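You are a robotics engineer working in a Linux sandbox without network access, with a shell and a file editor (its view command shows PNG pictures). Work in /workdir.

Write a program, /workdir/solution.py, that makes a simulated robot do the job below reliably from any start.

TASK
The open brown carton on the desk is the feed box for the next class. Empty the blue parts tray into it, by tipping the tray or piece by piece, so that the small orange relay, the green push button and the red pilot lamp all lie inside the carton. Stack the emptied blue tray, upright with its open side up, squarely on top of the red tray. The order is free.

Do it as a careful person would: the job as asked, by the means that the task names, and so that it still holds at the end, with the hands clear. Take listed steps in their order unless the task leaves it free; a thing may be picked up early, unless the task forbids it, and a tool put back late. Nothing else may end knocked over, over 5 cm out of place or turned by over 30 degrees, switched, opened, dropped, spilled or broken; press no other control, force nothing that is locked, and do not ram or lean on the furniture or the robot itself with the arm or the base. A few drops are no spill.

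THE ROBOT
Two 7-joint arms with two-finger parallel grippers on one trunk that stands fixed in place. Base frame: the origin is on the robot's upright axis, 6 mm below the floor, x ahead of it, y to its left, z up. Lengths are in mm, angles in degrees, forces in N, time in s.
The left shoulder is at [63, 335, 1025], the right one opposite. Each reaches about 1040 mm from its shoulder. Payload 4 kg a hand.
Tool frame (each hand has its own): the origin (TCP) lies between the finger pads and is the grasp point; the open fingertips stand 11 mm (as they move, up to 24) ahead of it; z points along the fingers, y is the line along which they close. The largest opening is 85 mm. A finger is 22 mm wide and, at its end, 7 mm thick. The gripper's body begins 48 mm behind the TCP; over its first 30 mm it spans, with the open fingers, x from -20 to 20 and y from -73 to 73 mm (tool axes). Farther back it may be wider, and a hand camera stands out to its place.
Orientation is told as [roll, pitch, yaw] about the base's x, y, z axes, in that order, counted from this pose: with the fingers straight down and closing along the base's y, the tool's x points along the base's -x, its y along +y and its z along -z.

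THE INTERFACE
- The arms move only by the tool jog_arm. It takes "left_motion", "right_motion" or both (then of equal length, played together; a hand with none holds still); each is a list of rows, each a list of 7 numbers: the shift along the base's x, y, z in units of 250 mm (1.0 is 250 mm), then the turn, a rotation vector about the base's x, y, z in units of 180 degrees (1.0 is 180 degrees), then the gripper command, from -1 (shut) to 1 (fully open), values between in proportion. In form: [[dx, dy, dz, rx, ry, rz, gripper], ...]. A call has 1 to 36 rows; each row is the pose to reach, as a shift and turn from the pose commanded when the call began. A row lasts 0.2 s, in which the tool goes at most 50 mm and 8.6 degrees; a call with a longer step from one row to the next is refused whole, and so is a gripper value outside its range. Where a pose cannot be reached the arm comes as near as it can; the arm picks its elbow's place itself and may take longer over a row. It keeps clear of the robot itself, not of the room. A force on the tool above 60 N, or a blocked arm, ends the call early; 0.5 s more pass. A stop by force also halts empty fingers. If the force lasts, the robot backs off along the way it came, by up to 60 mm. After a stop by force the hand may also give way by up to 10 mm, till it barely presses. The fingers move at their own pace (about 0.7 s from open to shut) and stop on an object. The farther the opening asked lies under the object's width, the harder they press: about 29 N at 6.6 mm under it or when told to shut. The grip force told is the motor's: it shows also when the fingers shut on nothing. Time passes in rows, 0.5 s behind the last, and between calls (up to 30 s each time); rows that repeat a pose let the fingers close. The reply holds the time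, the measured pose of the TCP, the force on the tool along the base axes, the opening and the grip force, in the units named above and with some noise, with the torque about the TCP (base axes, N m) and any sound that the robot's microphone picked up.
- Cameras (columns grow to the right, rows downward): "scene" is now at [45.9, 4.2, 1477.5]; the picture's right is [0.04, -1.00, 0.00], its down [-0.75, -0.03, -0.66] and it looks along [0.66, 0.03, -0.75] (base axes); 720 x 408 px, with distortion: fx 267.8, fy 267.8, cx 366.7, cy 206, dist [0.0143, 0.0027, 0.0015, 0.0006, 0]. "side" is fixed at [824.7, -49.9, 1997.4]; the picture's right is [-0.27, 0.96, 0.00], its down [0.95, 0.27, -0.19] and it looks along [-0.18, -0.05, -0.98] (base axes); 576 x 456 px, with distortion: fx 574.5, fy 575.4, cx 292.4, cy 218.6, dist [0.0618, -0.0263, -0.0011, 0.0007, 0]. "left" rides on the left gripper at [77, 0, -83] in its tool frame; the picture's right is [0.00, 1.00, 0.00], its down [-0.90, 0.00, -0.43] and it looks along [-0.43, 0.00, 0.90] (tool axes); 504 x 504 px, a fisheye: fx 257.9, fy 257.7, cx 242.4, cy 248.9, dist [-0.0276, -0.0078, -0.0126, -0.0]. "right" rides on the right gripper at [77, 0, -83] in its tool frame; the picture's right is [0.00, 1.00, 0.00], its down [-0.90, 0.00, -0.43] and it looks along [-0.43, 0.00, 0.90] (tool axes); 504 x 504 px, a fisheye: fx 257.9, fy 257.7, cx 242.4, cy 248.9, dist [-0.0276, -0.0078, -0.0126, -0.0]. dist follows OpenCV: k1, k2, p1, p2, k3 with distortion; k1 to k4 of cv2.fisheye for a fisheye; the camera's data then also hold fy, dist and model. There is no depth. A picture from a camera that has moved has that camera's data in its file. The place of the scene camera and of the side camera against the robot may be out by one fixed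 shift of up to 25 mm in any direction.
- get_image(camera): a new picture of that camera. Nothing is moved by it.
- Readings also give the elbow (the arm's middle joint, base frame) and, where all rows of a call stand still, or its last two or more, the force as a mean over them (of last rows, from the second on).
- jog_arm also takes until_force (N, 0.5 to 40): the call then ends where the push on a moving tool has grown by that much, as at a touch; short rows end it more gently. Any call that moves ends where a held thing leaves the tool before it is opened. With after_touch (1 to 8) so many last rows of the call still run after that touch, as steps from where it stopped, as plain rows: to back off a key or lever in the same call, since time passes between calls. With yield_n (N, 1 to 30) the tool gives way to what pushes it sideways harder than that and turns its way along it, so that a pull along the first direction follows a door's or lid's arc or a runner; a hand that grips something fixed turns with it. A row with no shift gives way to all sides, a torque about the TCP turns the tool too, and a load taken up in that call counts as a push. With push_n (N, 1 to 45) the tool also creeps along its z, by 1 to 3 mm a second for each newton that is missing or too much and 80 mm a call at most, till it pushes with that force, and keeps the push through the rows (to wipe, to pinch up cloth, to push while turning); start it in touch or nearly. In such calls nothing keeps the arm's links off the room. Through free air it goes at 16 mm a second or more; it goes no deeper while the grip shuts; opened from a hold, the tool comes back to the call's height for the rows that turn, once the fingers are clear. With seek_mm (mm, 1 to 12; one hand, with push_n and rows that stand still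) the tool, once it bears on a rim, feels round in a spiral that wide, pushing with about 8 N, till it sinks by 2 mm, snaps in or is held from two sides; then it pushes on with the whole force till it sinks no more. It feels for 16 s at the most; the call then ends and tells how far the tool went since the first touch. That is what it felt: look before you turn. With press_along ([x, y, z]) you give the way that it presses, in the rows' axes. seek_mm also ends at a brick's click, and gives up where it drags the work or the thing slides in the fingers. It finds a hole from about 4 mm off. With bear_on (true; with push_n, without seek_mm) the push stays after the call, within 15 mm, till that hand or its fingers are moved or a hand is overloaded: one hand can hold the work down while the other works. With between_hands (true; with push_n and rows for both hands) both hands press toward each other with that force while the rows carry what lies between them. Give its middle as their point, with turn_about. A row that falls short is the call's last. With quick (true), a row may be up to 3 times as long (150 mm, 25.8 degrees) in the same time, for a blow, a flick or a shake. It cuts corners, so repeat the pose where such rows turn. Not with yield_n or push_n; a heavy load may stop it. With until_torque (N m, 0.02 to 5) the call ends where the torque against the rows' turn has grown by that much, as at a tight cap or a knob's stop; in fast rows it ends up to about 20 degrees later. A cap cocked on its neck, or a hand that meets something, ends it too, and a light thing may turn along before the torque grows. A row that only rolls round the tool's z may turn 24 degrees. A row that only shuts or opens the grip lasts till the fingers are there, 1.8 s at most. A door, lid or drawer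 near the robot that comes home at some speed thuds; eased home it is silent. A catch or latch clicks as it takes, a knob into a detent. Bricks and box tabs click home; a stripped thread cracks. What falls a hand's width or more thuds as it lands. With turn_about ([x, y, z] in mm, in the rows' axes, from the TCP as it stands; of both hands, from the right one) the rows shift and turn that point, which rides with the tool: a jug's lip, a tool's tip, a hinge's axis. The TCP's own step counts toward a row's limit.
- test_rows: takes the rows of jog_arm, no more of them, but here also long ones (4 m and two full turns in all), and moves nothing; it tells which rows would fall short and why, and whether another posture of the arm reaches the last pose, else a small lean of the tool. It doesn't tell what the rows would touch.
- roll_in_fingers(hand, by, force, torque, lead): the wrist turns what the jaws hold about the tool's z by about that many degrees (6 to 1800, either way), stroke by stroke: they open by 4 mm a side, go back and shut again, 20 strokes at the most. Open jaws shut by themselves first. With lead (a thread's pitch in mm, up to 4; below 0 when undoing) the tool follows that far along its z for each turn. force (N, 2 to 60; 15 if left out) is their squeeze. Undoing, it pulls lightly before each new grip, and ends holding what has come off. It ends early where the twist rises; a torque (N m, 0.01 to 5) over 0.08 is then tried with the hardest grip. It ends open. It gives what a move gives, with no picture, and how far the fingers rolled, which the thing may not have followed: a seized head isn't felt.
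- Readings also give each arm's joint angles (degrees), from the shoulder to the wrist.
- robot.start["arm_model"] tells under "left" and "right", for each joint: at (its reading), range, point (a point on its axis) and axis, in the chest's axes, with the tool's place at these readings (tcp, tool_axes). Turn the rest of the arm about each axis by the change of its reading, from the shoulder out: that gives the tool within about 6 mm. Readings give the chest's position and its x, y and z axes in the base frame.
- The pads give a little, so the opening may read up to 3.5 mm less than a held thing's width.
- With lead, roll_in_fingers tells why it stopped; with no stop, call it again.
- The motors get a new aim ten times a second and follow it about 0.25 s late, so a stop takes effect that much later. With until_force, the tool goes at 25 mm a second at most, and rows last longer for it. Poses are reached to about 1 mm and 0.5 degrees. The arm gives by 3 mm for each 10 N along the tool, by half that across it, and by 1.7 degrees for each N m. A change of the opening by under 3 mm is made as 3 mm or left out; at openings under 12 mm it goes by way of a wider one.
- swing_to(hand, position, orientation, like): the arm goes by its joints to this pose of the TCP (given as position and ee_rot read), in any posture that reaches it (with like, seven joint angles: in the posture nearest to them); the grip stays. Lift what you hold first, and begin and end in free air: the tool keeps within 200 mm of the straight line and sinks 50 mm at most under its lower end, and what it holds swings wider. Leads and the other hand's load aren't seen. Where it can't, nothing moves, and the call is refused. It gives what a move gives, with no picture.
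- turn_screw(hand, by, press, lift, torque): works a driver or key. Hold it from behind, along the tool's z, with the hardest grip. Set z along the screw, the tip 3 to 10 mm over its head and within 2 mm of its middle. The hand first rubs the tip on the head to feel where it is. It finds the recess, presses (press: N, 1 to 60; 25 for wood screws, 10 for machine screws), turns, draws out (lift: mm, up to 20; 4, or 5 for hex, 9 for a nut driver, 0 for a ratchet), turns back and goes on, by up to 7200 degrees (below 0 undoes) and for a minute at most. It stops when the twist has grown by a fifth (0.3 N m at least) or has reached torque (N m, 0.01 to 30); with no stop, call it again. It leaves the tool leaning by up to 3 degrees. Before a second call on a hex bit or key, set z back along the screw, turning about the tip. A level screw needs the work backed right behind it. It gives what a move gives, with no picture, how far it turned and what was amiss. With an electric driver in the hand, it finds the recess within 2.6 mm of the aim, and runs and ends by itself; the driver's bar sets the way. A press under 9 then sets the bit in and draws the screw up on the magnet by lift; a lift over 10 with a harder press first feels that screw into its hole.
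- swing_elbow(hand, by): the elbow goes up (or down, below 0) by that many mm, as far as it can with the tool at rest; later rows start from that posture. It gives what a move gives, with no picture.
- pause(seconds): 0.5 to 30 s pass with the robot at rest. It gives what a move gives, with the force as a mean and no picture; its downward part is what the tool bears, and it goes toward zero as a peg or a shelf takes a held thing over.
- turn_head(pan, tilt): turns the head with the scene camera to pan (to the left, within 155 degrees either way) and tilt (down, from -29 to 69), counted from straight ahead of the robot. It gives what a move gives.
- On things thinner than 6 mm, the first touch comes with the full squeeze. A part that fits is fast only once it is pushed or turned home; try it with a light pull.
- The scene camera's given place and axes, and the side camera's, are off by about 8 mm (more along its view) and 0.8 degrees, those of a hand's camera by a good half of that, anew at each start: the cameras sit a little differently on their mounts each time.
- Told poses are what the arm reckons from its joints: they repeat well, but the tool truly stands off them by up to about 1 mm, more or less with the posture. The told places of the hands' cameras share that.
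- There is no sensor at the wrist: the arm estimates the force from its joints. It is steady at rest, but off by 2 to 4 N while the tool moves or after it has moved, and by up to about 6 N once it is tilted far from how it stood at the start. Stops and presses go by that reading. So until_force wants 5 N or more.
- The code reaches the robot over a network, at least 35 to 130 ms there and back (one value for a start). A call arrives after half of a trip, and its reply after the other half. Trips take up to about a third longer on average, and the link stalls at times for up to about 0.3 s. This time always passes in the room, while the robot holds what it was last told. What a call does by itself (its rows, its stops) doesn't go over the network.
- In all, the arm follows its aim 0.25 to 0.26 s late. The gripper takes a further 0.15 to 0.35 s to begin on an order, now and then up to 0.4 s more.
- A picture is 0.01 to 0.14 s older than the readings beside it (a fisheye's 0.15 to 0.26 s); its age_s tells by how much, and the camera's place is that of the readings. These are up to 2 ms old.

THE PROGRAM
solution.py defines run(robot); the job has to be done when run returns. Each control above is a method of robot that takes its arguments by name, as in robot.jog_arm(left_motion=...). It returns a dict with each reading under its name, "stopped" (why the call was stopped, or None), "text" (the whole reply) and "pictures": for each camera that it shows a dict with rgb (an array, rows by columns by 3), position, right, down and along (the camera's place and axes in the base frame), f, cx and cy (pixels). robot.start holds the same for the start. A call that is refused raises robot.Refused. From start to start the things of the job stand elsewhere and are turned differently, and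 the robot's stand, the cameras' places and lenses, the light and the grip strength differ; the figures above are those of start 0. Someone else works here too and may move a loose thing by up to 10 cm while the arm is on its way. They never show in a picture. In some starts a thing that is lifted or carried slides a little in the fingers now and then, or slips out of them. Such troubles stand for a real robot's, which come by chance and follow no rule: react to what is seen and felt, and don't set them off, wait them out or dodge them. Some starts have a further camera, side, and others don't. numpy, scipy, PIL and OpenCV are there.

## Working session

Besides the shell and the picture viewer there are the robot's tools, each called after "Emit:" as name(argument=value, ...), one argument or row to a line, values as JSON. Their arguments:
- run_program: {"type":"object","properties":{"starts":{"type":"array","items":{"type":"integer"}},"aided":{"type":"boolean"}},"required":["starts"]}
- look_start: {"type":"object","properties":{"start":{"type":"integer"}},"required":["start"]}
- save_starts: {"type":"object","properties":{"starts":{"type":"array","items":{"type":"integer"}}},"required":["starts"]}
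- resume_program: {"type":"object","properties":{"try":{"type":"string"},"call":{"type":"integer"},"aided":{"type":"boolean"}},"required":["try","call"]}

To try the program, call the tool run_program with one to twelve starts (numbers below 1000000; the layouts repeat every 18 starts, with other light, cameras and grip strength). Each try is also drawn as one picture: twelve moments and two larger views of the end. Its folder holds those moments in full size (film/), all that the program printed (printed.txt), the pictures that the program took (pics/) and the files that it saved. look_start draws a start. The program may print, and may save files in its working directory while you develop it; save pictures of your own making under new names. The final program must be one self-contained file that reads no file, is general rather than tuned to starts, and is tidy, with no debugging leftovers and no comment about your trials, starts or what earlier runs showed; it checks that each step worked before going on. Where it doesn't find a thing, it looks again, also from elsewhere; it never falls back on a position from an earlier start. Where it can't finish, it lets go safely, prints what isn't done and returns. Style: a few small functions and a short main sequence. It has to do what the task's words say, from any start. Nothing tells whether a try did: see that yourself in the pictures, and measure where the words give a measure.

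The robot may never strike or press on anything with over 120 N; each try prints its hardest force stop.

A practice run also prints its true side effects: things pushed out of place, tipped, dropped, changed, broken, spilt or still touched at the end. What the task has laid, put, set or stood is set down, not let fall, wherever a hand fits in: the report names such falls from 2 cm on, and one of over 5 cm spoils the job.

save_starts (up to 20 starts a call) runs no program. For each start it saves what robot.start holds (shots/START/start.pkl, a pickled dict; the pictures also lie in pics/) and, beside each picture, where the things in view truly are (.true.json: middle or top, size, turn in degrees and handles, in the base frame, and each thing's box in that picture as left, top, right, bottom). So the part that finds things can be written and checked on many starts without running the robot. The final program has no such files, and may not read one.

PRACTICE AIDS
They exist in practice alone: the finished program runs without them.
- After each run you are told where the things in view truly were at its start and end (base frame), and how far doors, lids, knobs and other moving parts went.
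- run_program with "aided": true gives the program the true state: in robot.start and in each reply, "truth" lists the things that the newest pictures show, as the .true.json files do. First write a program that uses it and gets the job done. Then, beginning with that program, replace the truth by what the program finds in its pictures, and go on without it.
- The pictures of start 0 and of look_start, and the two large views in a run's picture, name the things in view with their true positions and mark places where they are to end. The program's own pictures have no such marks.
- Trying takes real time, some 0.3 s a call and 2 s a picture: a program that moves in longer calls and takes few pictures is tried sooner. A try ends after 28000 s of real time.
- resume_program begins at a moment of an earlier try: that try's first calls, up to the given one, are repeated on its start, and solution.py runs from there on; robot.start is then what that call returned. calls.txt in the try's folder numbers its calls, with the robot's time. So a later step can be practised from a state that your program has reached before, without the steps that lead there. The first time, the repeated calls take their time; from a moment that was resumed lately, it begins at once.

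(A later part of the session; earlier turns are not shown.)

```bash
cd /workdir/dev; sed -n 760,1120p sol.py; cat tail.py; cat inject.py; cat inject2.py
```

```text
def pick(bench, found, hand, tool, opening):
    """Take a part and lift it; tell whether it is held."""
    bench.other(hand).park()
    if (approach(bench, hand, tool, opening) and not has_gone(bench, found)
            and (hand.feel(tool) or apart(hand.tool, tool) < 6)):
        hand.grip(0)
        if not hand.holds(THINNEST_PART):
            hand.grip(opening)
    hand.withdraw(bench)
    return hand.holds(THINNEST_PART)


def way_to_room(bench, found):
    """Shifts that lead a part step by step away from walls, other parts and the desk's edge."""
    points = around(bench, found)
    points = points[abs(points[:, 2] - found.place[2]) < 30]

    def room(shift):
        place = found.place + shift
        return min(norm((points - place)[:, :2], axis=1).min(),
                   DESK_DEPTH + apply(inv(bench.console), place)[0])

    shifts = [np.zeros(3)]
    while len(shifts) < 12 and room(shifts[-1]) < 78:
        shifts.append(max((shifts[-1] + 10 * rot("z", way)[:, 0] for way in range(0, 360, 15)), key=room))
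    return shifts


def drag(bench, found, hand, tool, opening):
    """With the fingertips on top of it, draw a part to where there is room to pinch it."""
    shifts = way_to_room(bench, found)
    bench.other(hand).park()
    if (approach(bench, hand, tool, opening) and not has_gone(bench, found)
            and hand.feel(shifted(tool, 30 * UP)) and not hand.feel(shifted(tool, -6 * UP), step=2)):
        hand.move(*[shifted(hand.tool, shift) for shift in shifts], step=5.1,
                  push_n=6, press_along=[0, 0, -1])
    hand.withdraw(bench)


@lru_cache(None)
def deepest(yaw, lean, toward):
    """In the carton's frame, the lowest pose to which a hand so turned gets between the flaps."""
    margin, tools = 10, []
    for x, y in product(range(-30, 61, 15), range(10, 51, 4)):
        tool = pose((x, y, CARTON[2]), aim(yaw, lean, toward))
        beside, ahead = hand_gaps(tool, 50, surface("carton"))
        tools.append(backed(tool, margin - ahead[beside < margin].min(initial=90)))
    return min(tools, key=lambda tool: tool[2, 3])


def plan_release(bench, hand):
    carton, tools = bench.boxes["carton"], []
    for angles in product((90, 255, 270, 285), range(8, 57, 8), range(0, 360, 15)):
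        if hand.slack(carton @ pose((0, 25, CARTON[2]), aim(*angles))) > -30:
            tool = carton @ deepest(*angles)
            if hand.slack(tool, backed_to(tool, bench.desk + TRAVEL_HEIGHT)) > 0:
                tools.append(tool)
    tips = [apply(tool, (0, 0, 24))[2] - bench.desk for tool in tools]
    return tools[np.argmin(tips)] if tools and min(tips) < CARTON[2] + 25 else None


def stow(bench, hand):
    """Lower the held part into the carton as far as the hand fits, and let it go there."""
    for _ in range(4):
        tool = plan_release(bench, hand)
        if tool is None or not hand.holds(THINNEST_PART):
            break
        stages = ((hand.move, backed_to(tool, bench.desk + TRAVEL_HEIGHT)),
                  (hand.feel, backed_to(tool, bench.desk + 190)), (hand.feel, tool))
        inside = all(go(stage) and bench.look(hand) < MOVED and "carton" in bench.seen
                     and hand.holds(THINNEST_PART) for go, stage in stages)
        if inside:
            hand.grip(max(50, hand.read("opening") + 12))
        hand.move(backed_to(hand.tool, bench.desk + TRAVEL_HEIGHT))
        if inside:
            return True
        bench.look(hand)
    return False


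def move_part(bench, found, tries):
    """Try once to get a part into the carton; tell whether it was let go inside."""
    points = around(bench, found)
    carriers = [hand for hand in bench.hands if plan_release(bench, hand) is not None]
    pinch = best_way(bench, carriers, pinches(found), points)
    if not pinch or tries % 4 == 3:
        press = tries and best_way(bench, bench.hands, presses(found), points)
        if press:
            drag(bench, found, *press)
        return False
    hand, tool, opening = pinch
    try:
        return pick(bench, found, *pinch) and stow(bench, hand)
    finally:
        if hand.holds(THINNEST_PART):
            way = hand.rise(bench, backed(tool, STAND_OFF))[::-1]
            hand.move(way[0])
            hand.feel(*way, tool)
            hand.grip(opening)
            hand.withdraw(bench)


def gather(bench, places):
    """Move the parts that show at these places into the carton; give back one that will not go."""
    tries = Counter()
    while (found := find_part(bench, places(bench), tries)) and tries[found.part] < TRIES:
        if move_part(bench, found, tries[found.part]) and bench.missing:
            bench.missing.remove(found.part if found.part in bench.missing else bench.missing[0])
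        tries[found.part] += 1
    return found


def empty_tray(bench):
    left = gather(bench, tray_places)
    if left and left.ground == "blue tray":
        raise Unfinished(f"the {left.part} cannot be got out of the blue tray")


def fetch_strays(bench):
    """Search for parts that got lost on the way: on the desk, and then in the carton itself."""
    gather(bench, desk_places)
    for spot in ((0, 45), (-70, 80), (70, 120)):
        if bench.missing:
            inside = {found.part for found in look_down(bench, apply(bench.boxes["carton"], (*spot, 0)))
                      if found.ground == "carton"}
            bench.missing = [part for part in bench.missing if part not in inside]


# ---------------------------------------------------------------- tray

def wall_grips(opposite=None):
    """In the tray's frame, poses that pinch the middle of a wall, leaning along it."""
    for wall, flip, lean in product(range(4), (90, -90), range(-27, 46, 9)):
        rim = pose(turn=rot("z", 90 * wall)) @ pose((TRAY[wall % 2] - WALL / 2, 0, TRAY[2]))
        if opposite is None or rim[:2, 3] @ unit(opposite[:2, 3]) < -60:
            yield backed(rim @ pose(turn=aim(flip, lean, flip + 180)), -12)


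def stack_poses(bench):
    return [bench.boxes["red tray"] @ pose(TRAY[2] * UP, rot("z", turn)) for turn in (0, 180)]


def handover_pose(bench, hand, grip):
    """Over the desk between the arms, with the held wall on the holder's side."""
    place = np.array([640, 0, bench.desk + CARRY_HEIGHT])
    return pose(place + bench.off_console(place, 250), rot("z", 90 * hand.sign - bearing(grip[:3, 3])))


def lifted(bench, tray, goal):
    """A tray's pose, high enough to be carried to a goal."""
    near = norm((tray - goal)[:2, 3]) < 40 and tray[:3, 0] @ goal[:3, 0] > 0.95
    height = min(goal[2, 3] + 80 if near else np.inf, bench.desk + CARRY_HEIGHT)
    return shifted(tray, (height - tray[2, 3]) * UP)


def carry_route(bench, hand, grip, start, goal):
    """Tool poses that lift the tray, turn it well away from the panel and bring it over a goal."""
    high = lifted(bench, start, goal)
    over = shifted(goal, (high - goal)[2, 3] * UP)
    gap = 200 * (norm((high - over)[:2]) > 40)
    clear = [pose(tray[:3, 3] + bench.off_console(tray[:3, 3], gap), rot("z", bearing(tray[:3, 0])))
             for tray in (high, over)]
    stops = [start, high, *clear, over]
    return [tool for a, b in zip(stops, stops[1:])
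            for tool in hand.path(a @ grip, b @ grip, inv(grip)[:3, 3], step=25, turn_step=5)]


def rate_carry(bench, hand, grip, start, goal):
    """How roomy and easy it is to take the tray to a goal with this grip; 0 if it cannot be."""
    if hand.slack(start @ grip, goal @ grip) < 0:
        return 0
    route = carry_route(bench, hand, grip, start, goal)
    points = bench.obstacles("carton")
    gap = min(clearance(tray @ grip, WALL_OPENING, points) for tray in (start, goal))
    slack = hand.slack(*route, goal @ grip)
    return (gap > 5 and slack > 0) * (100 + 2 * gap + 0.4 * min(slack, 50) - 0.2 * len(route))


def rate_stacking(bench, hand, grip, start):
    return max(rate_carry(bench, hand, grip, start, goal) for goal in stack_poses(bench))


def rate_handover(bench, hand, grip, start):
    middle = handover_pose(bench, hand, grip)
    rate = rate_carry(bench, hand, grip, start, middle)
    return rate and rate + max(rate_stacking(bench, bench.other(hand), second, middle)
                               for second in wall_grips(grip))


def plan_grip(bench, hands, grips):
    """The best hand and grip for stacking or, failing that, for handing the tray over."""
    choices = list(product(hands, grips))
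    for rate in (rate_stacking, rate_handover):
        rates = [rate(bench, hand, grip, bench.boxes["blue tray"]) for hand, grip in choices]
        if max(rates) > 0:
            return choices[np.argmax(rates)]
    raise Unfinished("no hand gets at the blue tray")


def take_tray(bench, hand, grip):
    """Pinch the tray's wall, unless something has moved on the way."""
    if (approach(bench, hand, bench.boxes["blue tray"] @ grip, WALL_OPENING)
            and hand.feel(bench.boxes["blue tray"] @ grip) and bench.look(hand) < MOVED):
        hand.grip(0)
        if hand.holds(WALL / 2) and not hand.holds(3 * WALL):
            hand.load = inv(hand.tool) @ bench.boxes["blue tray"]
            return True
        hand.grip(WALL_OPENING)
    hand.withdraw(bench)
    return False


def release_tray(bench, hand):
    bench.boxes["blue tray"] = hand.tool @ hand.load
    hand.grip(WALL_OPENING)
    hand.load = None
    hand.withdraw(bench)


def watch_tray(bench, hand, *watchers):
    """Look again while the tray is held; tell whether it still is and nothing else has moved."""
    before = dict(bench.boxes)
    bench.boxes["blue tray"] = hand.tool @ hand.load
    bench.look(hand, *watchers)
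    hand.load = inv(hand.tool) @ bench.boxes["blue tray"]
    return hand.holds(WALL / 2) and all(apart(before[name], bench.boxes[name]) < MOVED
                                   for name in ("red tray", "carton"))


def set_on_red(bench, hand, goal):
    """Come down in stages, lining the trays up anew at each; let go once the rim bears it."""
    def over(height):
        seat = max(stack_poses(bench), key=lambda seat: seat[:3, 0] @ goal[:3, 0])
        return shifted(seat, height * UP) @ inv(hand.load)

    watcher, wrist = bench.other(hand), backed(over(0), WRIST)[:3, 3]
    place = np.array([500, watcher.sign * (300 + max(watcher.sign * np.array([wrist[1], goal[1, 3]]))),
                      bench.desk + TRAVEL_HEIGHT])
    toward = bearing(goal[:3, 3] - place)
    watcher.travel(watcher.drawn_in(pose(place, aim(toward + 180, 45, toward))))
    if (watch_tray(bench, hand, watcher)
            and all(hand.feel(over(height)) and watch_tray(bench, hand, watcher) for height in (80, 20, 6))):
        hand.feel(over(4))
        hand.feel(over(-6), step=2)
        if abs(hand.tool[2, 3] - over(0)[2, 3]) < 4:
            release_tray(bench, hand)
            bench.look(hand, watcher)
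    watcher.park()


def carry_tray(bench, hand):
    """Take the held tray to the red one or, where this hand cannot, give it to the other."""
    def route(goal):
        return carry_route(bench, hand, inv(hand.load), hand.tool @ hand.load, goal)

    grip, tray = inv(hand.load), hand.tool @ hand.load
    rates = [rate_carry(bench, hand, grip, tray, goal) for goal in stack_poses(bench)]
    goal = stack_poses(bench)[np.argmax(rates)] if max(rates) else handover_pose(bench, hand, grip)
    if not (hand.follow(hand.path(hand.tool, lifted(bench, tray, goal) @ grip, step=25))
            and watch_tray(bench, hand) and hand.follow(route(goal))):
        return
    if max(rates):
        set_on_red(bench, hand, goal)
    elif (watch_tray(bench, hand)
          and take_tray(bench, *plan_grip(bench, [bench.other(hand)], wall_grips(grip)))):
        release_tray(bench, hand)
        hand.park()


def sight_trays(bench):
    """Look for both trays with the head and, failing that, from over each box."""
    places = [box[:3, 3] for box in bench.boxes.values()]
    bench.park()
    bench.look()
    while unseen := {"blue tray", "red tray"} - bench.seen:
        if not places:
            raise Unfinished("cannot find the " + " or the ".join(unseen))
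        look_down(bench, places.pop())
    bench.park()


def stacked(bench):
    return ({"blue tray", "red tray"} <= bench.seen
            and min(apart(seat, bench.boxes["blue tray"]) for seat in stack_poses(bench)) < 8)


def put_back(bench, hand, home):
    """Set the tray down where it was taken, if it is still in the fingers, and open them."""
    grip = inv(hand.load)
    if hand.holds(WALL / 2):
        goal = max([home, *stack_poses(bench)], key=lambda goal: min(0, hand.slack(goal @ grip)))
        hand.feel(*carry_route(bench, hand, grip, hand.tool @ hand.load, goal), step=30)
        hand.feel(shifted(hand.tool, ((goal @ grip - hand.tool)[2, 3] - 5) * UP))
    release_tray(bench, hand)


def stack_tray(bench):
    for tries_left in range(TRIES, -1, -1):
        sight_trays(bench)
        if stacked(bench):
            return
        home = bench.boxes["blue tray"]
        if tries_left and take_tray(bench, *plan_grip(bench, bench.hands, wall_grips())):
            try:
                for _ in range(7):
                    if bench.holder and bench.holder.holds(WALL / 2):
                        carry_tray(bench, bench.holder)
            finally:
                if bench.holder:
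                    put_back(bench, bench.holder, home)
    raise Unfinished("the blue tray does not come to sit squarely on the red one")


# ---------------------------------------------------------------- the job

def report(bench):
    undone = [f"the {part} is not known to be in the carton" for part in bench.missing]
    if not stacked(bench):
        undone.append("the blue tray is not stacked on the red one")
    print("Not done: " + "; ".join(undone) if undone else
          "Done: the three parts are in the carton and the blue tray is stacked on the red one")


def run(robot):
    bench = Bench(robot)
    try:
        survey(bench)
        empty_tray(bench)
        fetch_strays(bench)
        stack_tray(bench)
        fetch_strays(bench)  # the tray no longer hides or hems in a lost part
        bench.park()
    except (Unfinished, robot.Refused) as trouble:
        print(f"Stopped: {trouble}")
        for hand in bench.hands:
            hand.withdraw(bench)
            hand.feel(hand.rest)
    report(bench)


# ================= development logging =================
import pickle as _pk, time as _tm, traceback as _tb, sys as _sys
_log=open('log.txt','w'); _S={'n':0,'truth':{}, 'calls':0}
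def _p(*a): print(*a,file=_log,flush=True)
def _fmt(T):
    e=Rotation.from_matrix(T[:3,:3]).as_euler('xyz',degrees=True)
    return '(%.1f %.1f %.1f|%.1f %.1f %.1f)'%(*T[:3,3],*e)
def _s(v):
    if isinstance(v,Sighting): return 'S(%s %s %s %s %.0f)'%(v.part,v.ground,v.place[:2].round(1),np.round(v.sizes),v.angle)
    if isinstance(v,np.ndarray):
        if v.shape==(4,4): return _fmt(v if v[2,2]>0 else v@pose(turn=FINGERS_DOWN))
        if v.ndim==2 and len(v)>4: return ''
        return str(np.round(v,1))
    if isinstance(v,Hand): return v.side
    if isinstance(v,(Counter,)) or hasattr(v,'__next__') or isinstance(v,list) and len(v)>4: return ''
    if isinstance(v,(Bench,)): return ''
    if isinstance(v,View): return 'v%d'%v.n
    if isinstance(v,(tuple,list)): return '' if v and isinstance(v[-1],Hand) else '['+' '.join(map(_s,v))+']'
    if isinstance(v,(float,np.floating)): return '%.2f'%v
    return str(v)
class _Robot:
    def __init__(s,r): s.r=r; s.start=r.start; s.Refused=r.Refused
    def __getattr__(s,name):
        def call(**k):
            L=getattr(s.r,name)(**k); _S['calls']+=1
            if name=='get_image':
                _S['n']+=1; _pk.dump(dict(L,last=_S.get('last')),open('v%03d.pkl'%_S['n'],'wb'))
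                for t in L.get('truth',[]):
                    if t['name'] in('relay','spare button','pilot lamp','open carton','parts tray'):
                        key=(t['name'],*t['centre'],t.get('yaw'),t.get('tilt'))
                        if key not in _S['truth']: _S['truth'][key]=1; _p('      TRUE',*key)
            if name in('jog_arm','swing_elbow'):
                _S['last']=L
                h=k.get('hand') or ('left' if 'left_motion' in k else 'right')
                who=[f.name for f in _tb.extract_stack() if f.name not in('call','follow','_ifollow','move','travel','w','<genexpr>')][-2:]
                _p('   #%d t%.0f'%(_S['calls'],L['clock']),h[0].upper(),'/'.join(who) if name=='jog_arm' else 'ELBOW',L[h+'_position'],'o',L[h+'_opening'],'q',[round(x) for x in L[h+'_joint angles']],*(['STOP',L['stopped'][:110],L[h+'_ft_force']] if L['stopped'] else []),*['NOTE %s: %s'%(a,b) for a,b in L.items() if '_' not in a and 'allow' not in a and a not in('stopped','text','clock','pictures','chest position','chest axes','head pan, tilt','truth')])
            return L
        return call
def _wrap(owner,name,after=None):
    f=owner[name] if isinstance(owner,dict) else getattr(owner,name)
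    def w(*a,**k):
        t=_tm.process_time(); r=f(*a,**k)
        if after: after(r,*a)
        else: _p(name,*filter(None,map(_s,a)),'->',_s(r),'%.0fs'%(_tm.process_time()-t))
        return r
    if isinstance(owner,dict): owner[name]=w
    else: setattr(owner,name,w)
def _boxes(r,b,*a):
    vs=getattr(b,'views',[]); out=[]
    for n,T in b.boxes.items():
        o=b.outlines(n,vs) if vs else []
        e=misfit(n,T,o) if o else np.zeros(1)
        out.append('%s%s %d/%.2f/%.2f'%(n[0],_fmt(T),len(e),np.mean(abs(e)<2),np.mean(e>4)))
    _p('  look',_s(vs),_s(r),*sorted(out))
_wrap(View,'__init__',lambda r,v,*a:setattr(v,'n',_S['n']))
_wrap(Bench,'look',_boxes); _wrap(globals(),'glance',_boxes)
_wrap(Bench,'calibrate',lambda r,b,*a:(_boxes(r,b),_p('  mounts',*[_fmt(m) for m in b.mounts.values()])))
_wrap(Bench,'find_console',lambda r,b,*a:_p('  console',_fmt(b.console),'%.0f'%norm(b.console[:2,3])))
for _n in 'survey find_part best_way has_gone drag pick plan_release stow plan_grip take_tray set_on_red stacked drag_part'.split():
    if _n in globals(): _wrap(globals(),_n)
_run=run
def run(robot):
    _run(_Robot(robot))
    _p('cpu',_tm.process_time())


# ================= development: own drops, to test the recoveries =================
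_follow=Hand.follow; _I={'d':0,'left':None}
def _ifollow(self,tools,**o):
    if _I['left'] is None:
        r=np.random.default_rng(int(abs(sum(self.robot.start['left_position']))*10)+SEED); _I['left']=list(r.uniform(*RANGE,COUNT))
    held=self.holds(2) and (self.load is not None)==(KIND=='tray')
    if self.asked>0 and not _I.get('who')not in(None,self): _I['d']=0; _I['who']=None
    if held and _I['left']:
        _I['who']=self; p=self.tool[:3,3]
        for k,t in enumerate(tools):
            _I['d']+=norm(t[:3,3]-p); p=t[:3,3]
            if _I['d']>_I['left'][0]:
                _p('INJECT',round(_I['left'].pop(0))); _I['d']=0
                _follow(self,tools[:k+1],**o); self.asked=self.read('opening')+16; _follow(self,[self.tool]); self.asked=0; _follow(self,[self.tool]); return False
    return _follow(self,tools,**o)
Hand.follow=_ifollow
if KIND=='tray':
    def empty_tray(b): b.missing=[]


# ================= development: drop the part into the tray's corners, to test the recoveries =================
_stow=stow; _J={'n':0,'rng':None}; _mp=move_part
def move_part(b,found,t): _J['part']=found.part; return _mp(b,found,t)
def stow(b,hand):
    r=_J['rng']=_J['rng'] or np.random.default_rng(int(abs(sum(hand.robot.start['left_position']))*10)+SEED)
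    if _J['part'] not in WHICH or _J['n']>=COUNT: return _stow(b,hand)
    _J['n']+=1; p=np.array([r.choice((-1,1))*r.uniform(70,100),r.choice((-1,1))*r.uniform(40,58),0])
    p=apply(b.boxes['blue tray'],p)+95*UP; line=p-hand.shoulder
    t=backed(pose(p,aim(bearing(line)+180+r.uniform(-60,60),r.uniform(25,50),bearing(line))),10)
    hand.move(shifted(t,30*UP),t); _p('INJECT',_J['n']); hand.grip(hand.read('opening')+15); hand.withdraw(b); return False
TRIES=60
def stack_tray(b): pass
```

```bash
cd /workdir/dev; cp sol.py ../solution.py; cp sol.py sol_v4.py; ls ../runs | tail -20; cat ed.py; cat lib.py; cat ovz.py; cat crop.py; cat sm.sh sm2.sh
```

```text
013_start11
013_start14
013_start15
013_start16
013_start17
013_start2
013_start3
013_start7
014_start11
014_start16
014_start17
014_start2
015_start17
015_start19
015_start20
015_start24
015_start28
016_start19
016_start21
016_start35
import re
def load(): return open('/workdir/dev/sol.py').read()
def sub(s,a,b):
    assert s.count(a)==1,(s.count(a),a); return s.replace(a,b)
def func(s,name,new):
    m=re.search(r'^( *)def '+name+r'\(',s,re.M); assert m,name
    ind=len(m.group(1)); lines=s[m.start():].split('\n'); k=1
    while k<len(lines) and (not lines[k].strip() or len(lines[k])-len(lines[k].lstrip())>ind): k+=1
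    while not lines[k-1].strip(): k-=1
    rest='\n'.join(lines[k:])
    if not new: return s[:m.start()]+rest.lstrip('\n')
    return s[:m.start()]+new.strip('\n')+'\n'+rest
def save(s): open('/workdir/dev/sol.py','w').write(s)
import sys,pickle,glob,os
sys.path.insert(0,'/workdir/dev')
import numpy as np, cv2
import sol
from sol import *
class Fake:
    def __init__(s): s.L=None; s.start={}
    def get_image(s,camera): return s.L
CAM=pose((77,0,-83),Rotation.from_matrix(np.array([[0,1,0],[-.9,0,-.43],[-.43,0,.9]]).T).as_matrix())
def fakehand(cam,L):
    if cam=='scene': return None
    r=Fake(); r.start=L.get('last')
    if r.start is None:
        p=L['pictures'][cam]; T=pose(p['position'],np.array([p[a] for a in('right','down','along')]).T)@inv(CAM)
        r.start={cam+'_position':T[:3,3],cam+'_ee_rot':Rotation.from_matrix(T[:3,:3]@FINGERS_DOWN).as_euler('xyz',degrees=True),cam+'_opening':48}
    return Hand(r,cam)
def view(b,run,n):
    L=pickle.load(open(f'{run}/v{n:03d}.pkl','rb')); b.robot.L=L
    cam=list(L['pictures'])[0]; v=View(b,fakehand(cam,L)); v.L=L; v.raw=L['pictures'][cam]['rgb']; v.n=n; return v
def rundir(n): return glob.glob(f'/workdir/runs/{int(n):03d}_*')[0]
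def fmt(T):
    e=Rotation.from_matrix(T[:3,:3]).as_euler('xyz',degrees=True)
    return '(%.1f %.1f %.1f|%.2f %.2f %.2f)'%(*T[:3,3],*e)
def sheet(ims,cols,path='/workdir/pics/e1.png',scale=1):
    h=max(i.shape[0] for i in ims); w=max(i.shape[1] for i in ims)
    rows=-(-len(ims)//cols); S=np.zeros((rows*h,cols*w,3),np.uint8)
    for k,i in enumerate(ims): S[k//cols*h:k//cols*h+i.shape[0],k%cols*w:k%cols*w+i.shape[1]]=i
    if scale!=1: S=cv2.resize(S,None,fx=scale,fy=scale,interpolation=cv2.INTER_AREA if scale<1 else cv2.INTER_CUBIC)
    cv2.imwrite(path,S[...,::-1])
# zoomed overlay: ovz.py rundir cols box n...
import sys
box=sys.argv.pop(3)
from ov import *
name={x[0]:x for x in BOXES}[box]; ims=[]; W=int(os.environ.get('W',480))
for n in map(int,sys.argv[3:]):
    state(n); v=view(b,run,n); T=b.boxes[name]
    if os.environ.get('POSE'): T=P(os.environ['POSE'])
    px=v.pixels(apply(T,corners(BOXES[name]))); c=(px.min(0)+px.max(0))/2; rad=np.ptp(px,axis=0).max()*0.7; k=W/(2*rad)
    M=np.array([[k,0,W/2-k*c[0]],[0,k,W/2-k*c[1]]]); im=cv2.warpAffine(v.raw,M,(W,W),flags=cv2.INTER_CUBIC)
    for _,r in b.outlines(name,[v]):
        e=misfit(name,T,[(v,r)])
        for p,x in zip(v.pixels(apply(v.frame,r*100)),e): cv2.circle(im,(M@np.r_[p,1]).round().astype(int),1,(0,255,0) if abs(x)<2 else (255,0,255) if x>0 else (255,255,0),-1)
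    for p in px: cv2.circle(im,(M@np.r_[p,1]).round().astype(int),3,(0,0,0),-1)
    cv2.putText(im,str(n),(5,22),0,0.7,(255,255,0),2); ims.append(im)
sheet(ims,cols)
# crop.py cols  run:n:x,y,z ...
import sys
args=sys.argv[1:]
from lib import *
ims=[]
for a in args[1:]:
    r,n,p=a.split(':'); b=Bench(Fake()); v=view(b,'/workdir/runs/'+r,int(n)); p=np.array(eval(p),float)
    c=v.pixels(p)[0]; rad=int(float(os.environ.get('R',90))*v.focal/v.distance(p)); W=int(os.environ.get('W',300))
    im=cv2.resize(cv2.getRectSubPix(v.raw,(2*rad,2*rad),tuple(c)),(W,W),interpolation=cv2.INTER_CUBIC); cv2.putText(im,n,(5,22),0,0.7,(255,255,0),2); ims.append(im)
sheet(ims,int(args[0]))
#!/bin/bash
cd /workdir/runs
for r in "$@"; do echo == $r; grep -E '^[a-z]|STOP|NOTE' $r/log.txt | grep -vE '^(has_gone.*False|stow.*True|pick.*True|find_part|best_way.*\||plan_release.*\||survey|take_tray.*True|cpu|set_on_red)' | sed -E 's/STOP stopped in row [0-9]+ \([a-z]+ hand\): the force on the tool changed[^[]*/TOUCH /' | cut -c1-220; done
#!/bin/bash
cd /workdir/runs
for r in "$@"; do echo == $r; awk '/^INJECT/{printf "%s at ",$0; getline; match($0,/\[[^]]*\]/); print substr($0,RSTART,RLENGTH); next} /^(find_part|drag|stow.*True|pick.*False)|STOP|NOTE [lr]/&&!/ELBOW/{print}' $r/log.txt | sed -E 's/STOP stopped in row [0-9]+ \([a-z]+ hand\): the force on the tool changed.*/TOUCH/; s/STOP stopped in row [0-9]+ \([a-z]+ hand\): the held.*/SLIP/; s/ q \[[^]]*\]//; s/^(drag|pick) S\([^)]*\)/\1/; s/find_part -> //; s/ [0-9]+s$//; s/\.[0-9]//g' | cut -c1-150 | tr '\n' ';' | tr -s ' '; echo; done
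```

```bash
cd /workdir/runs; tail -70 016_start21/log.txt | cut -c1-260
```

```text
   #129 t236 R look_down/gaze [593.9, -466.2, 1078.8] o 85.1 q [137, -21, 142, 82, 16, 61, -10]
   #130 t238 R ELBOW [593.9, -466.4, 1078.9] o 85.1 q [151, -19, 163, 82, 6, 60, -2] NOTE right hand out of reach, approached as far as the arm can: row 1
  look [v64 v65] 1.95 b(775.8 30.8 814.1|0.0 0.0 82.9) 228/1.00/0.00 c(763.1 -249.4 814.1|-0.0 0.0 -24.0) 301/0.90/0.05 r(678.0 -547.9 814.1|0.0 -0.0 -31.2) 256/1.00/0.00
   #133 t240 R look_down/gaze [786.8, -488.2, 1079.0] o 85.1 q [159, -55, 139, 21, 36, 88, -6]
  look [v66 v67] 1.93 b(775.8 30.8 814.1|0.0 0.0 82.9) 231/1.00/0.00 c(763.1 -249.4 814.1|-0.0 0.0 -24.0) 157/0.99/0.00 r(679.1 -546.8 814.1|-0.0 -0.0 -31.1) 234/1.00/0.00
   #136 t244 R look_down/gaze [578.2, -624.0, 1079.1] o 85.1 q [123, -29, 137, 73, 24, 66, -14]
   #137 t245 R ELBOW [578.3, -624.4, 1079.1] o 85.1 q [129, -27, 149, 72, 17, 64, -10] NOTE right hand out of reach, approached as far as the arm can: row 1
  look [v68 v69] 3.39 b(775.8 30.8 814.1|0.0 0.0 82.9) 229/1.00/0.00 c(762.8 -249.3 814.1|-0.0 -0.0 -24.0) 194/0.99/0.00 r(677.7 -548.6 814.1|0.0 -0.0 -31.5) 278/0.97/0.00
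   #140 t248 R look_down/gaze [744.2, -631.2, 1079.1] o 85.1 q [150, -57, 143, 15, 34, 91, -3]
  look [v70 v71] 1.89 b(775.8 30.8 814.1|0.0 0.0 82.9) 231/0.99/0.00 c(762.8 -249.3 814.1|-0.0 -0.0 -24.0) 157/1.00/0.00 r(677.7 -547.3 814.1|-0.0 -0.0 -31.3) 218/1.00/0.00
find_part -> None 5s
   #143 t251 R look_down/gaze [737.7, -215.8, 1079.4] o 85.1 q [171, -44, 135, 48, 34, 77, -13]
   #144 t252 R ELBOW [737.6, -215.7, 1079.6] o 85.1 q [174, -42, 144, 48, 27, 76, -10] NOTE right hand out of reach, approached as far as the arm can: row 1
  look [v72 v73] 1.81 b(776.0 30.3 814.1|0.0 0.0 83.4) 352/0.99/0.00 c(762.4 -249.4 814.1|-0.0 0.0 -24.2) 308/0.88/0.00 r(677.8 -546.7 814.1|0.0 0.0 -31.0) 235/1.00/0.00
   #147 t256 R look_down/park [480.3, -560.2, 1129.4] o 85.1 q [115, -20, 134, 74, 10, 82, 22]
   #148 t258 R ELBOW [480.6, -560.2, 1130.1] o 85.1 q [128, -17, 155, 73, 2, 82, 29] NOTE right hand out of reach, approached as far as the arm can: row 1
   #149 t263 L look_down/gaze [666.8, -102.2, 1079.5] o 85.1 q [35, 54, -6, 18, 5, 88, -1]
  look [v74 v75] 1.76 b(774.9 30.3 814.1|0.0 0.0 83.1) 378/0.99/0.00 c(762.6 -249.6 814.1|-0.0 0.0 -24.1) 319/0.97/0.00 r(677.8 -547.3 814.1|0.0 0.0 -31.1) 302/1.00/0.00
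   #152 t265 L look_down/gaze [697.9, -59.2, 1078.9] o 85.1 q [30, 56, -5, 14, 5, 90, 0]
  look [v76 v77] 1.00 b(774.9 29.9 814.1|0.0 0.0 83.1) 360/1.00/0.00 c(762.8 -250.2 814.1|-0.0 0.0 -24.2) 318/0.95/0.00 r(677.7 -547.6 814.1|0.0 -0.0 -31.3) 260/0.98/0.00
   #155 t266 L look_down/gaze [693.2, -63.0, 1079.1] o 85.1 q [31, 54, -5, 19, 5, 87, -1]
  look [v78 v79] 0.69 b(775.0 30.2 814.1|0.0 0.0 83.2) 346/1.00/0.00 c(762.7 -249.9 814.1|-0.0 0.0 -24.1) 316/0.97/0.00 r(678.1 -547.7 814.1|0.0 0.0 -31.2) 276/0.99/0.00
   #158 t268 L look_down/gaze [712.9, -28.9, 1079.0] o 85.1 q [28, 55, -5, 16, 5, 89, -1]
  look [v80 v81] 0.63 b(775.3 30.1 814.1|0.0 0.0 83.1) 309/0.99/0.00 c(762.7 -250.2 814.1|-0.0 0.0 -24.2) 360/0.92/0.00 r(678.1 -547.4 814.1|0.0 -0.0 -31.2) 185/0.98/0.00
   #161 t270 L look_down/gaze [640.6, -113.5, 1079.4] o 85.1 q [36, 49, -6, 28, 5, 82, -1]
  look [v82 v83] 1.60 b(774.6 30.1 814.1|0.0 0.0 83.2) 371/0.99/0.00 c(762.4 -249.6 814.1|0.0 0.0 -23.9) 331/0.98/0.00 r(677.8 -547.1 814.1|0.0 0.0 -31.1) 300/0.99/0.00
   #164 t273 L look_down/gaze [702.3, -51.1, 1078.7] o 85.1 q [30, 55, -5, 17, 5, 88, -1]
  look [v84 v85] 1.40 b(775.3 30.2 814.1|0.0 0.0 83.2) 318/1.00/0.00 c(762.9 -250.0 814.1|-0.0 0.0 -24.2) 317/0.95/0.00 r(678.0 -547.5 814.1|0.0 -0.0 -31.3) 239/0.99/0.00
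   #167 t274 L look_down/gaze [713.9, -32.3, 1079.4] o 85.1 q [28, 55, -5, 15, 4, 90, -1]
  look [v86 v87] 0.40 b(775.2 30.2 814.1|0.0 0.0 83.2) 302/0.99/0.00 c(762.7 -250.2 814.1|-0.0 0.0 -24.2) 360/0.95/0.00 r(678.1 -547.4 814.1|0.0 -0.0 -31.2) 193/0.98/0.00
   #170 t277 L look_down/gaze [656.2, 47.5, 1078.5] o 85.1 q [23, 35, -6, 55, 4, 70, -2]
  look [v88 v89] 1.08 b(775.0 30.4 814.1|0.0 0.0 83.1) 321/0.98/0.00 c(762.7 -250.0 814.1|-0.0 0.0 -24.1) 307/0.99/0.00 r(678.3 -547.3 814.1|0.0 -0.0 -31.0) 207/0.99/0.00
   #173 t279 L look_down/gaze [756.7, 63.9, 1079.3] o 85.1 q [20, 54, -3, 17, 3, 88, 0]
  look [v90 v91] 1.66 b(775.5 30.3 814.1|0.0 0.0 83.1) 290/0.98/0.00 c(762.2 -250.5 814.1|-0.0 0.0 -24.4) 315/0.93/0.00 r(678.3 -547.3 814.1|0.0 -0.0 -31.0) 167/0.99/0.00
   #176 t284 L look_down/park [480.5, 560.1, 1130.4] o 85.1 q [-29, 16, 5, 72, -7, 83, 34]
   #177 t287 R look_down/gaze [612.0, -309.9, 1078.4] o 85.1 q [151, -22, 138, 82, 19, 62, -12]
   #178 t288 R ELBOW [611.9, -310.0, 1078.8] o 85.1 q [160, -20, 153, 82, 11, 60, -6] NOTE right hand out of reach, approached as far as the arm can: row 1
  look [v92 v93] 1.50 b(775.4 30.6 814.1|0.0 -0.0 83.4) 283/0.98/0.00 c(763.3 -250.4 814.1|0.0 0.0 -24.5) 251/0.93/0.02 r(678.3 -546.6 814.1|0.0 -0.0 -31.2) 285/0.99/0.00
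   #181 t291 R look_down/gaze [806.2, -334.3, 1078.6] o 85.1 q [172, -57, 139, 17, 37, 90, -4]
  look [v94 v95] 2.71 b(774.7 30.5 814.1|0.0 -0.0 83.3) 260/0.96/0.00 c(762.2 -249.5 814.1|-0.0 0.0 -23.9) 228/0.97/0.00 r(678.5 -546.6 814.1|0.0 -0.0 -31.2) 305/0.94/0.00
   #184 t295 R look_down/park [479.8, -559.9, 1130.6] o 85.1 q [111, -21, 127, 74, 13, 83, 20]
   #185 t296 R ELBOW [480.1, -559.8, 1130.3] o 85.1 q [116, -19, 137, 74, 9, 82, 23] NOTE right hand out of reach, approached as far as the arm can: row 1
   #186 t299 L look_down/gaze [672.7, 206.1, 1078.7] o 85.1 q [9, 30, -4, 64, 3, 66, -2]
  look [v96 v97] 2.68 b(776.1 31.6 814.1|-0.0 0.0 83.0) 358/0.99/0.00 c(763.4 -250.3 814.1|-0.0 -0.0 -24.3) 215/1.00/0.00 r(678.5 -546.6 814.1|0.0 -0.0 -31.2) 168/0.99/0.00
   #189 t302 L look_down/gaze [793.1, 197.9, 1079.9] o 85.1 q [10, 54, -3, 19, 2, 88, 0]
  look [v98 v99] 0.57 b(776.0 31.0 814.1|0.0 0.0 82.9) 315/0.99/0.00 c(763.3 -250.5 814.1|-0.0 -0.0 -24.3) 234/1.00/0.00 r(678.5 -546.6 814.1|0.0 -0.0 -31.2) 169/0.99/0.00
   #192 t306 L look_down/park [480.2, 560.2, 1129.4] o 85.1 q [-31, 16, 2, 72, -6, 83, 33]
   #193 t308 R look_down/gaze [593.4, -466.0, 1079.3] o 85.1 q [138, -21, 143, 82, 16, 61, -11]
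   #194 t310 R ELBOW [593.4, -466.3, 1078.9] o 85.1 q [155, -19, 169, 82, 4, 60, 0] NOTE right hand out of reach, approached as far as the arm can: row 1
  look [v100 v101] 2.27 b(776.0 31.0 814.1|0.0 0.0 82.9) 230/1.00/0.00 c(763.4 -249.3 814.1|-0.0 0.0 -23.9) 290/0.91/0.04 r(678.4 -547.9 814.1|0.0 -0.0 -31.2) 264/1.00/0.00
   #197 t313 R look_down/gaze [787.2, -488.8, 1078.8] o 85.1 q [160, -56, 140, 20, 36, 89, -5]
  look [v102 v103] 1.70 b(776.0 31.0 814.1|0.0 0.0 82.9) 231/1.00/0.00 c(763.4 -249.3 814.1|-0.0 0.0 -23.9) 157/0.99/0.00 r(679.0 -546.7 814.1|-0.0 0.0 -31.1) 234/1.00/0.00
   #200 t316 R look_down/gaze [578.3, -624.1, 1079.9] o 85.1 q [123, -29, 137, 73, 24, 66, -14]
   #201 t317 R ELBOW [578.4, -624.1, 1080.1] o 85.1 q [128, -27, 147, 72, 18, 65, -10] NOTE right hand out of reach, approached as far as the arm can: row 1
  look [v104 v105] 3.49 b(776.0 31.0 814.1|0.0 0.0 82.9) 227/1.00/0.00 c(762.8 -249.6 814.1|-0.0 -0.0 -24.2) 188/0.99/0.00 r(677.6 -548.8 814.1|0.0 -0.0 -31.5) 273/0.97/0.00
   #204 t320 R look_down/gaze [743.9, -632.2, 1078.7] o 85.1 q [149, -56, 143, 18, 33, 89, -4]
  look [v106 v107] 2.23 b(776.0 31.0 814.1|0.0 0.0 82.9) 229/1.00/0.00 c(762.8 -249.6 814.1|-0.0 -0.0 -24.2) 161/1.00/0.00 r(677.5 -547.2 814.1|-0.0 -0.0 -31.3) 218/1.00/0.00
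find_part -> None 6s
   #207 t324 R look_down/gaze [738.5, -215.7, 1079.0] o 85.1 q [171, -44, 135, 47, 35, 78, -14]
   #208 t325 R ELBOW [738.4, -215.7, 1079.1] o 85.1 q [172, -44, 136, 47, 33, 78, -13] NOTE right hand out of reach, approached as far as the arm can: row 1
  look [v108 v109] 1.94 b(776.0 30.1 814.1|0.0 0.0 83.4) 346/0.99/0.00 c(762.2 -249.3 814.1|-0.0 0.0 -24.2) 317/0.88/0.00 r(677.8 -546.6 814.1|0.0 0.0 -31.0) 237/1.00/0.00
   #211 t329 R look_down/park [479.9, -559.9, 1130.2] o 85.1 q [112, -21, 130, 74, 12, 83, 21]
   #212 t330 R ELBOW [479.8, -559.8, 1130.3] o 85.1 q [118, -19, 140, 74, 8, 82, 25] NOTE right hand out of reach, approached as far as the arm can: row 1
   #213 t335 L look_down/gaze [666.7, -101.8, 1078.8] o 85.1 q [34, 54, -12, 19, 11, 88, -2]
  look [v110 v111] 1.95 b(774.7 30.1 814.1|0.0 0.0 83.2) 372/0.98/0.00 c(762.9 -249.7 814.1|-0.0 0.0 -24.1) 320/0.98/0.00 r(677.7 -547.3 814.1|0.0 0.0 -31.1) 306/0.99/0.00
   #216 t337 L look_down/gaze [698.0, -59.7, 1079.3] o 85.1 q [30, 56, -11, 14, 10, 90, -1]
  look [v112 v113] 1.18 b(775.0 30.0 814.1|0.0 0.0 83.2) 350/1.00/0.00 c(762.5 -250.3 814.1|-0.0 0.0 -24.3) 312/0.97/0.00 r(677.5 -547.9 814.1|0.0 -0.0 -31.3) 253/0.98/0.00
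   #219 t342 L park/park [479.4, 559.6, 1130.0] o 85.1 q [-31, 16, 2, 73, -6, 83, 33]
stacked -> False 0s
cpu 41.879412279
```

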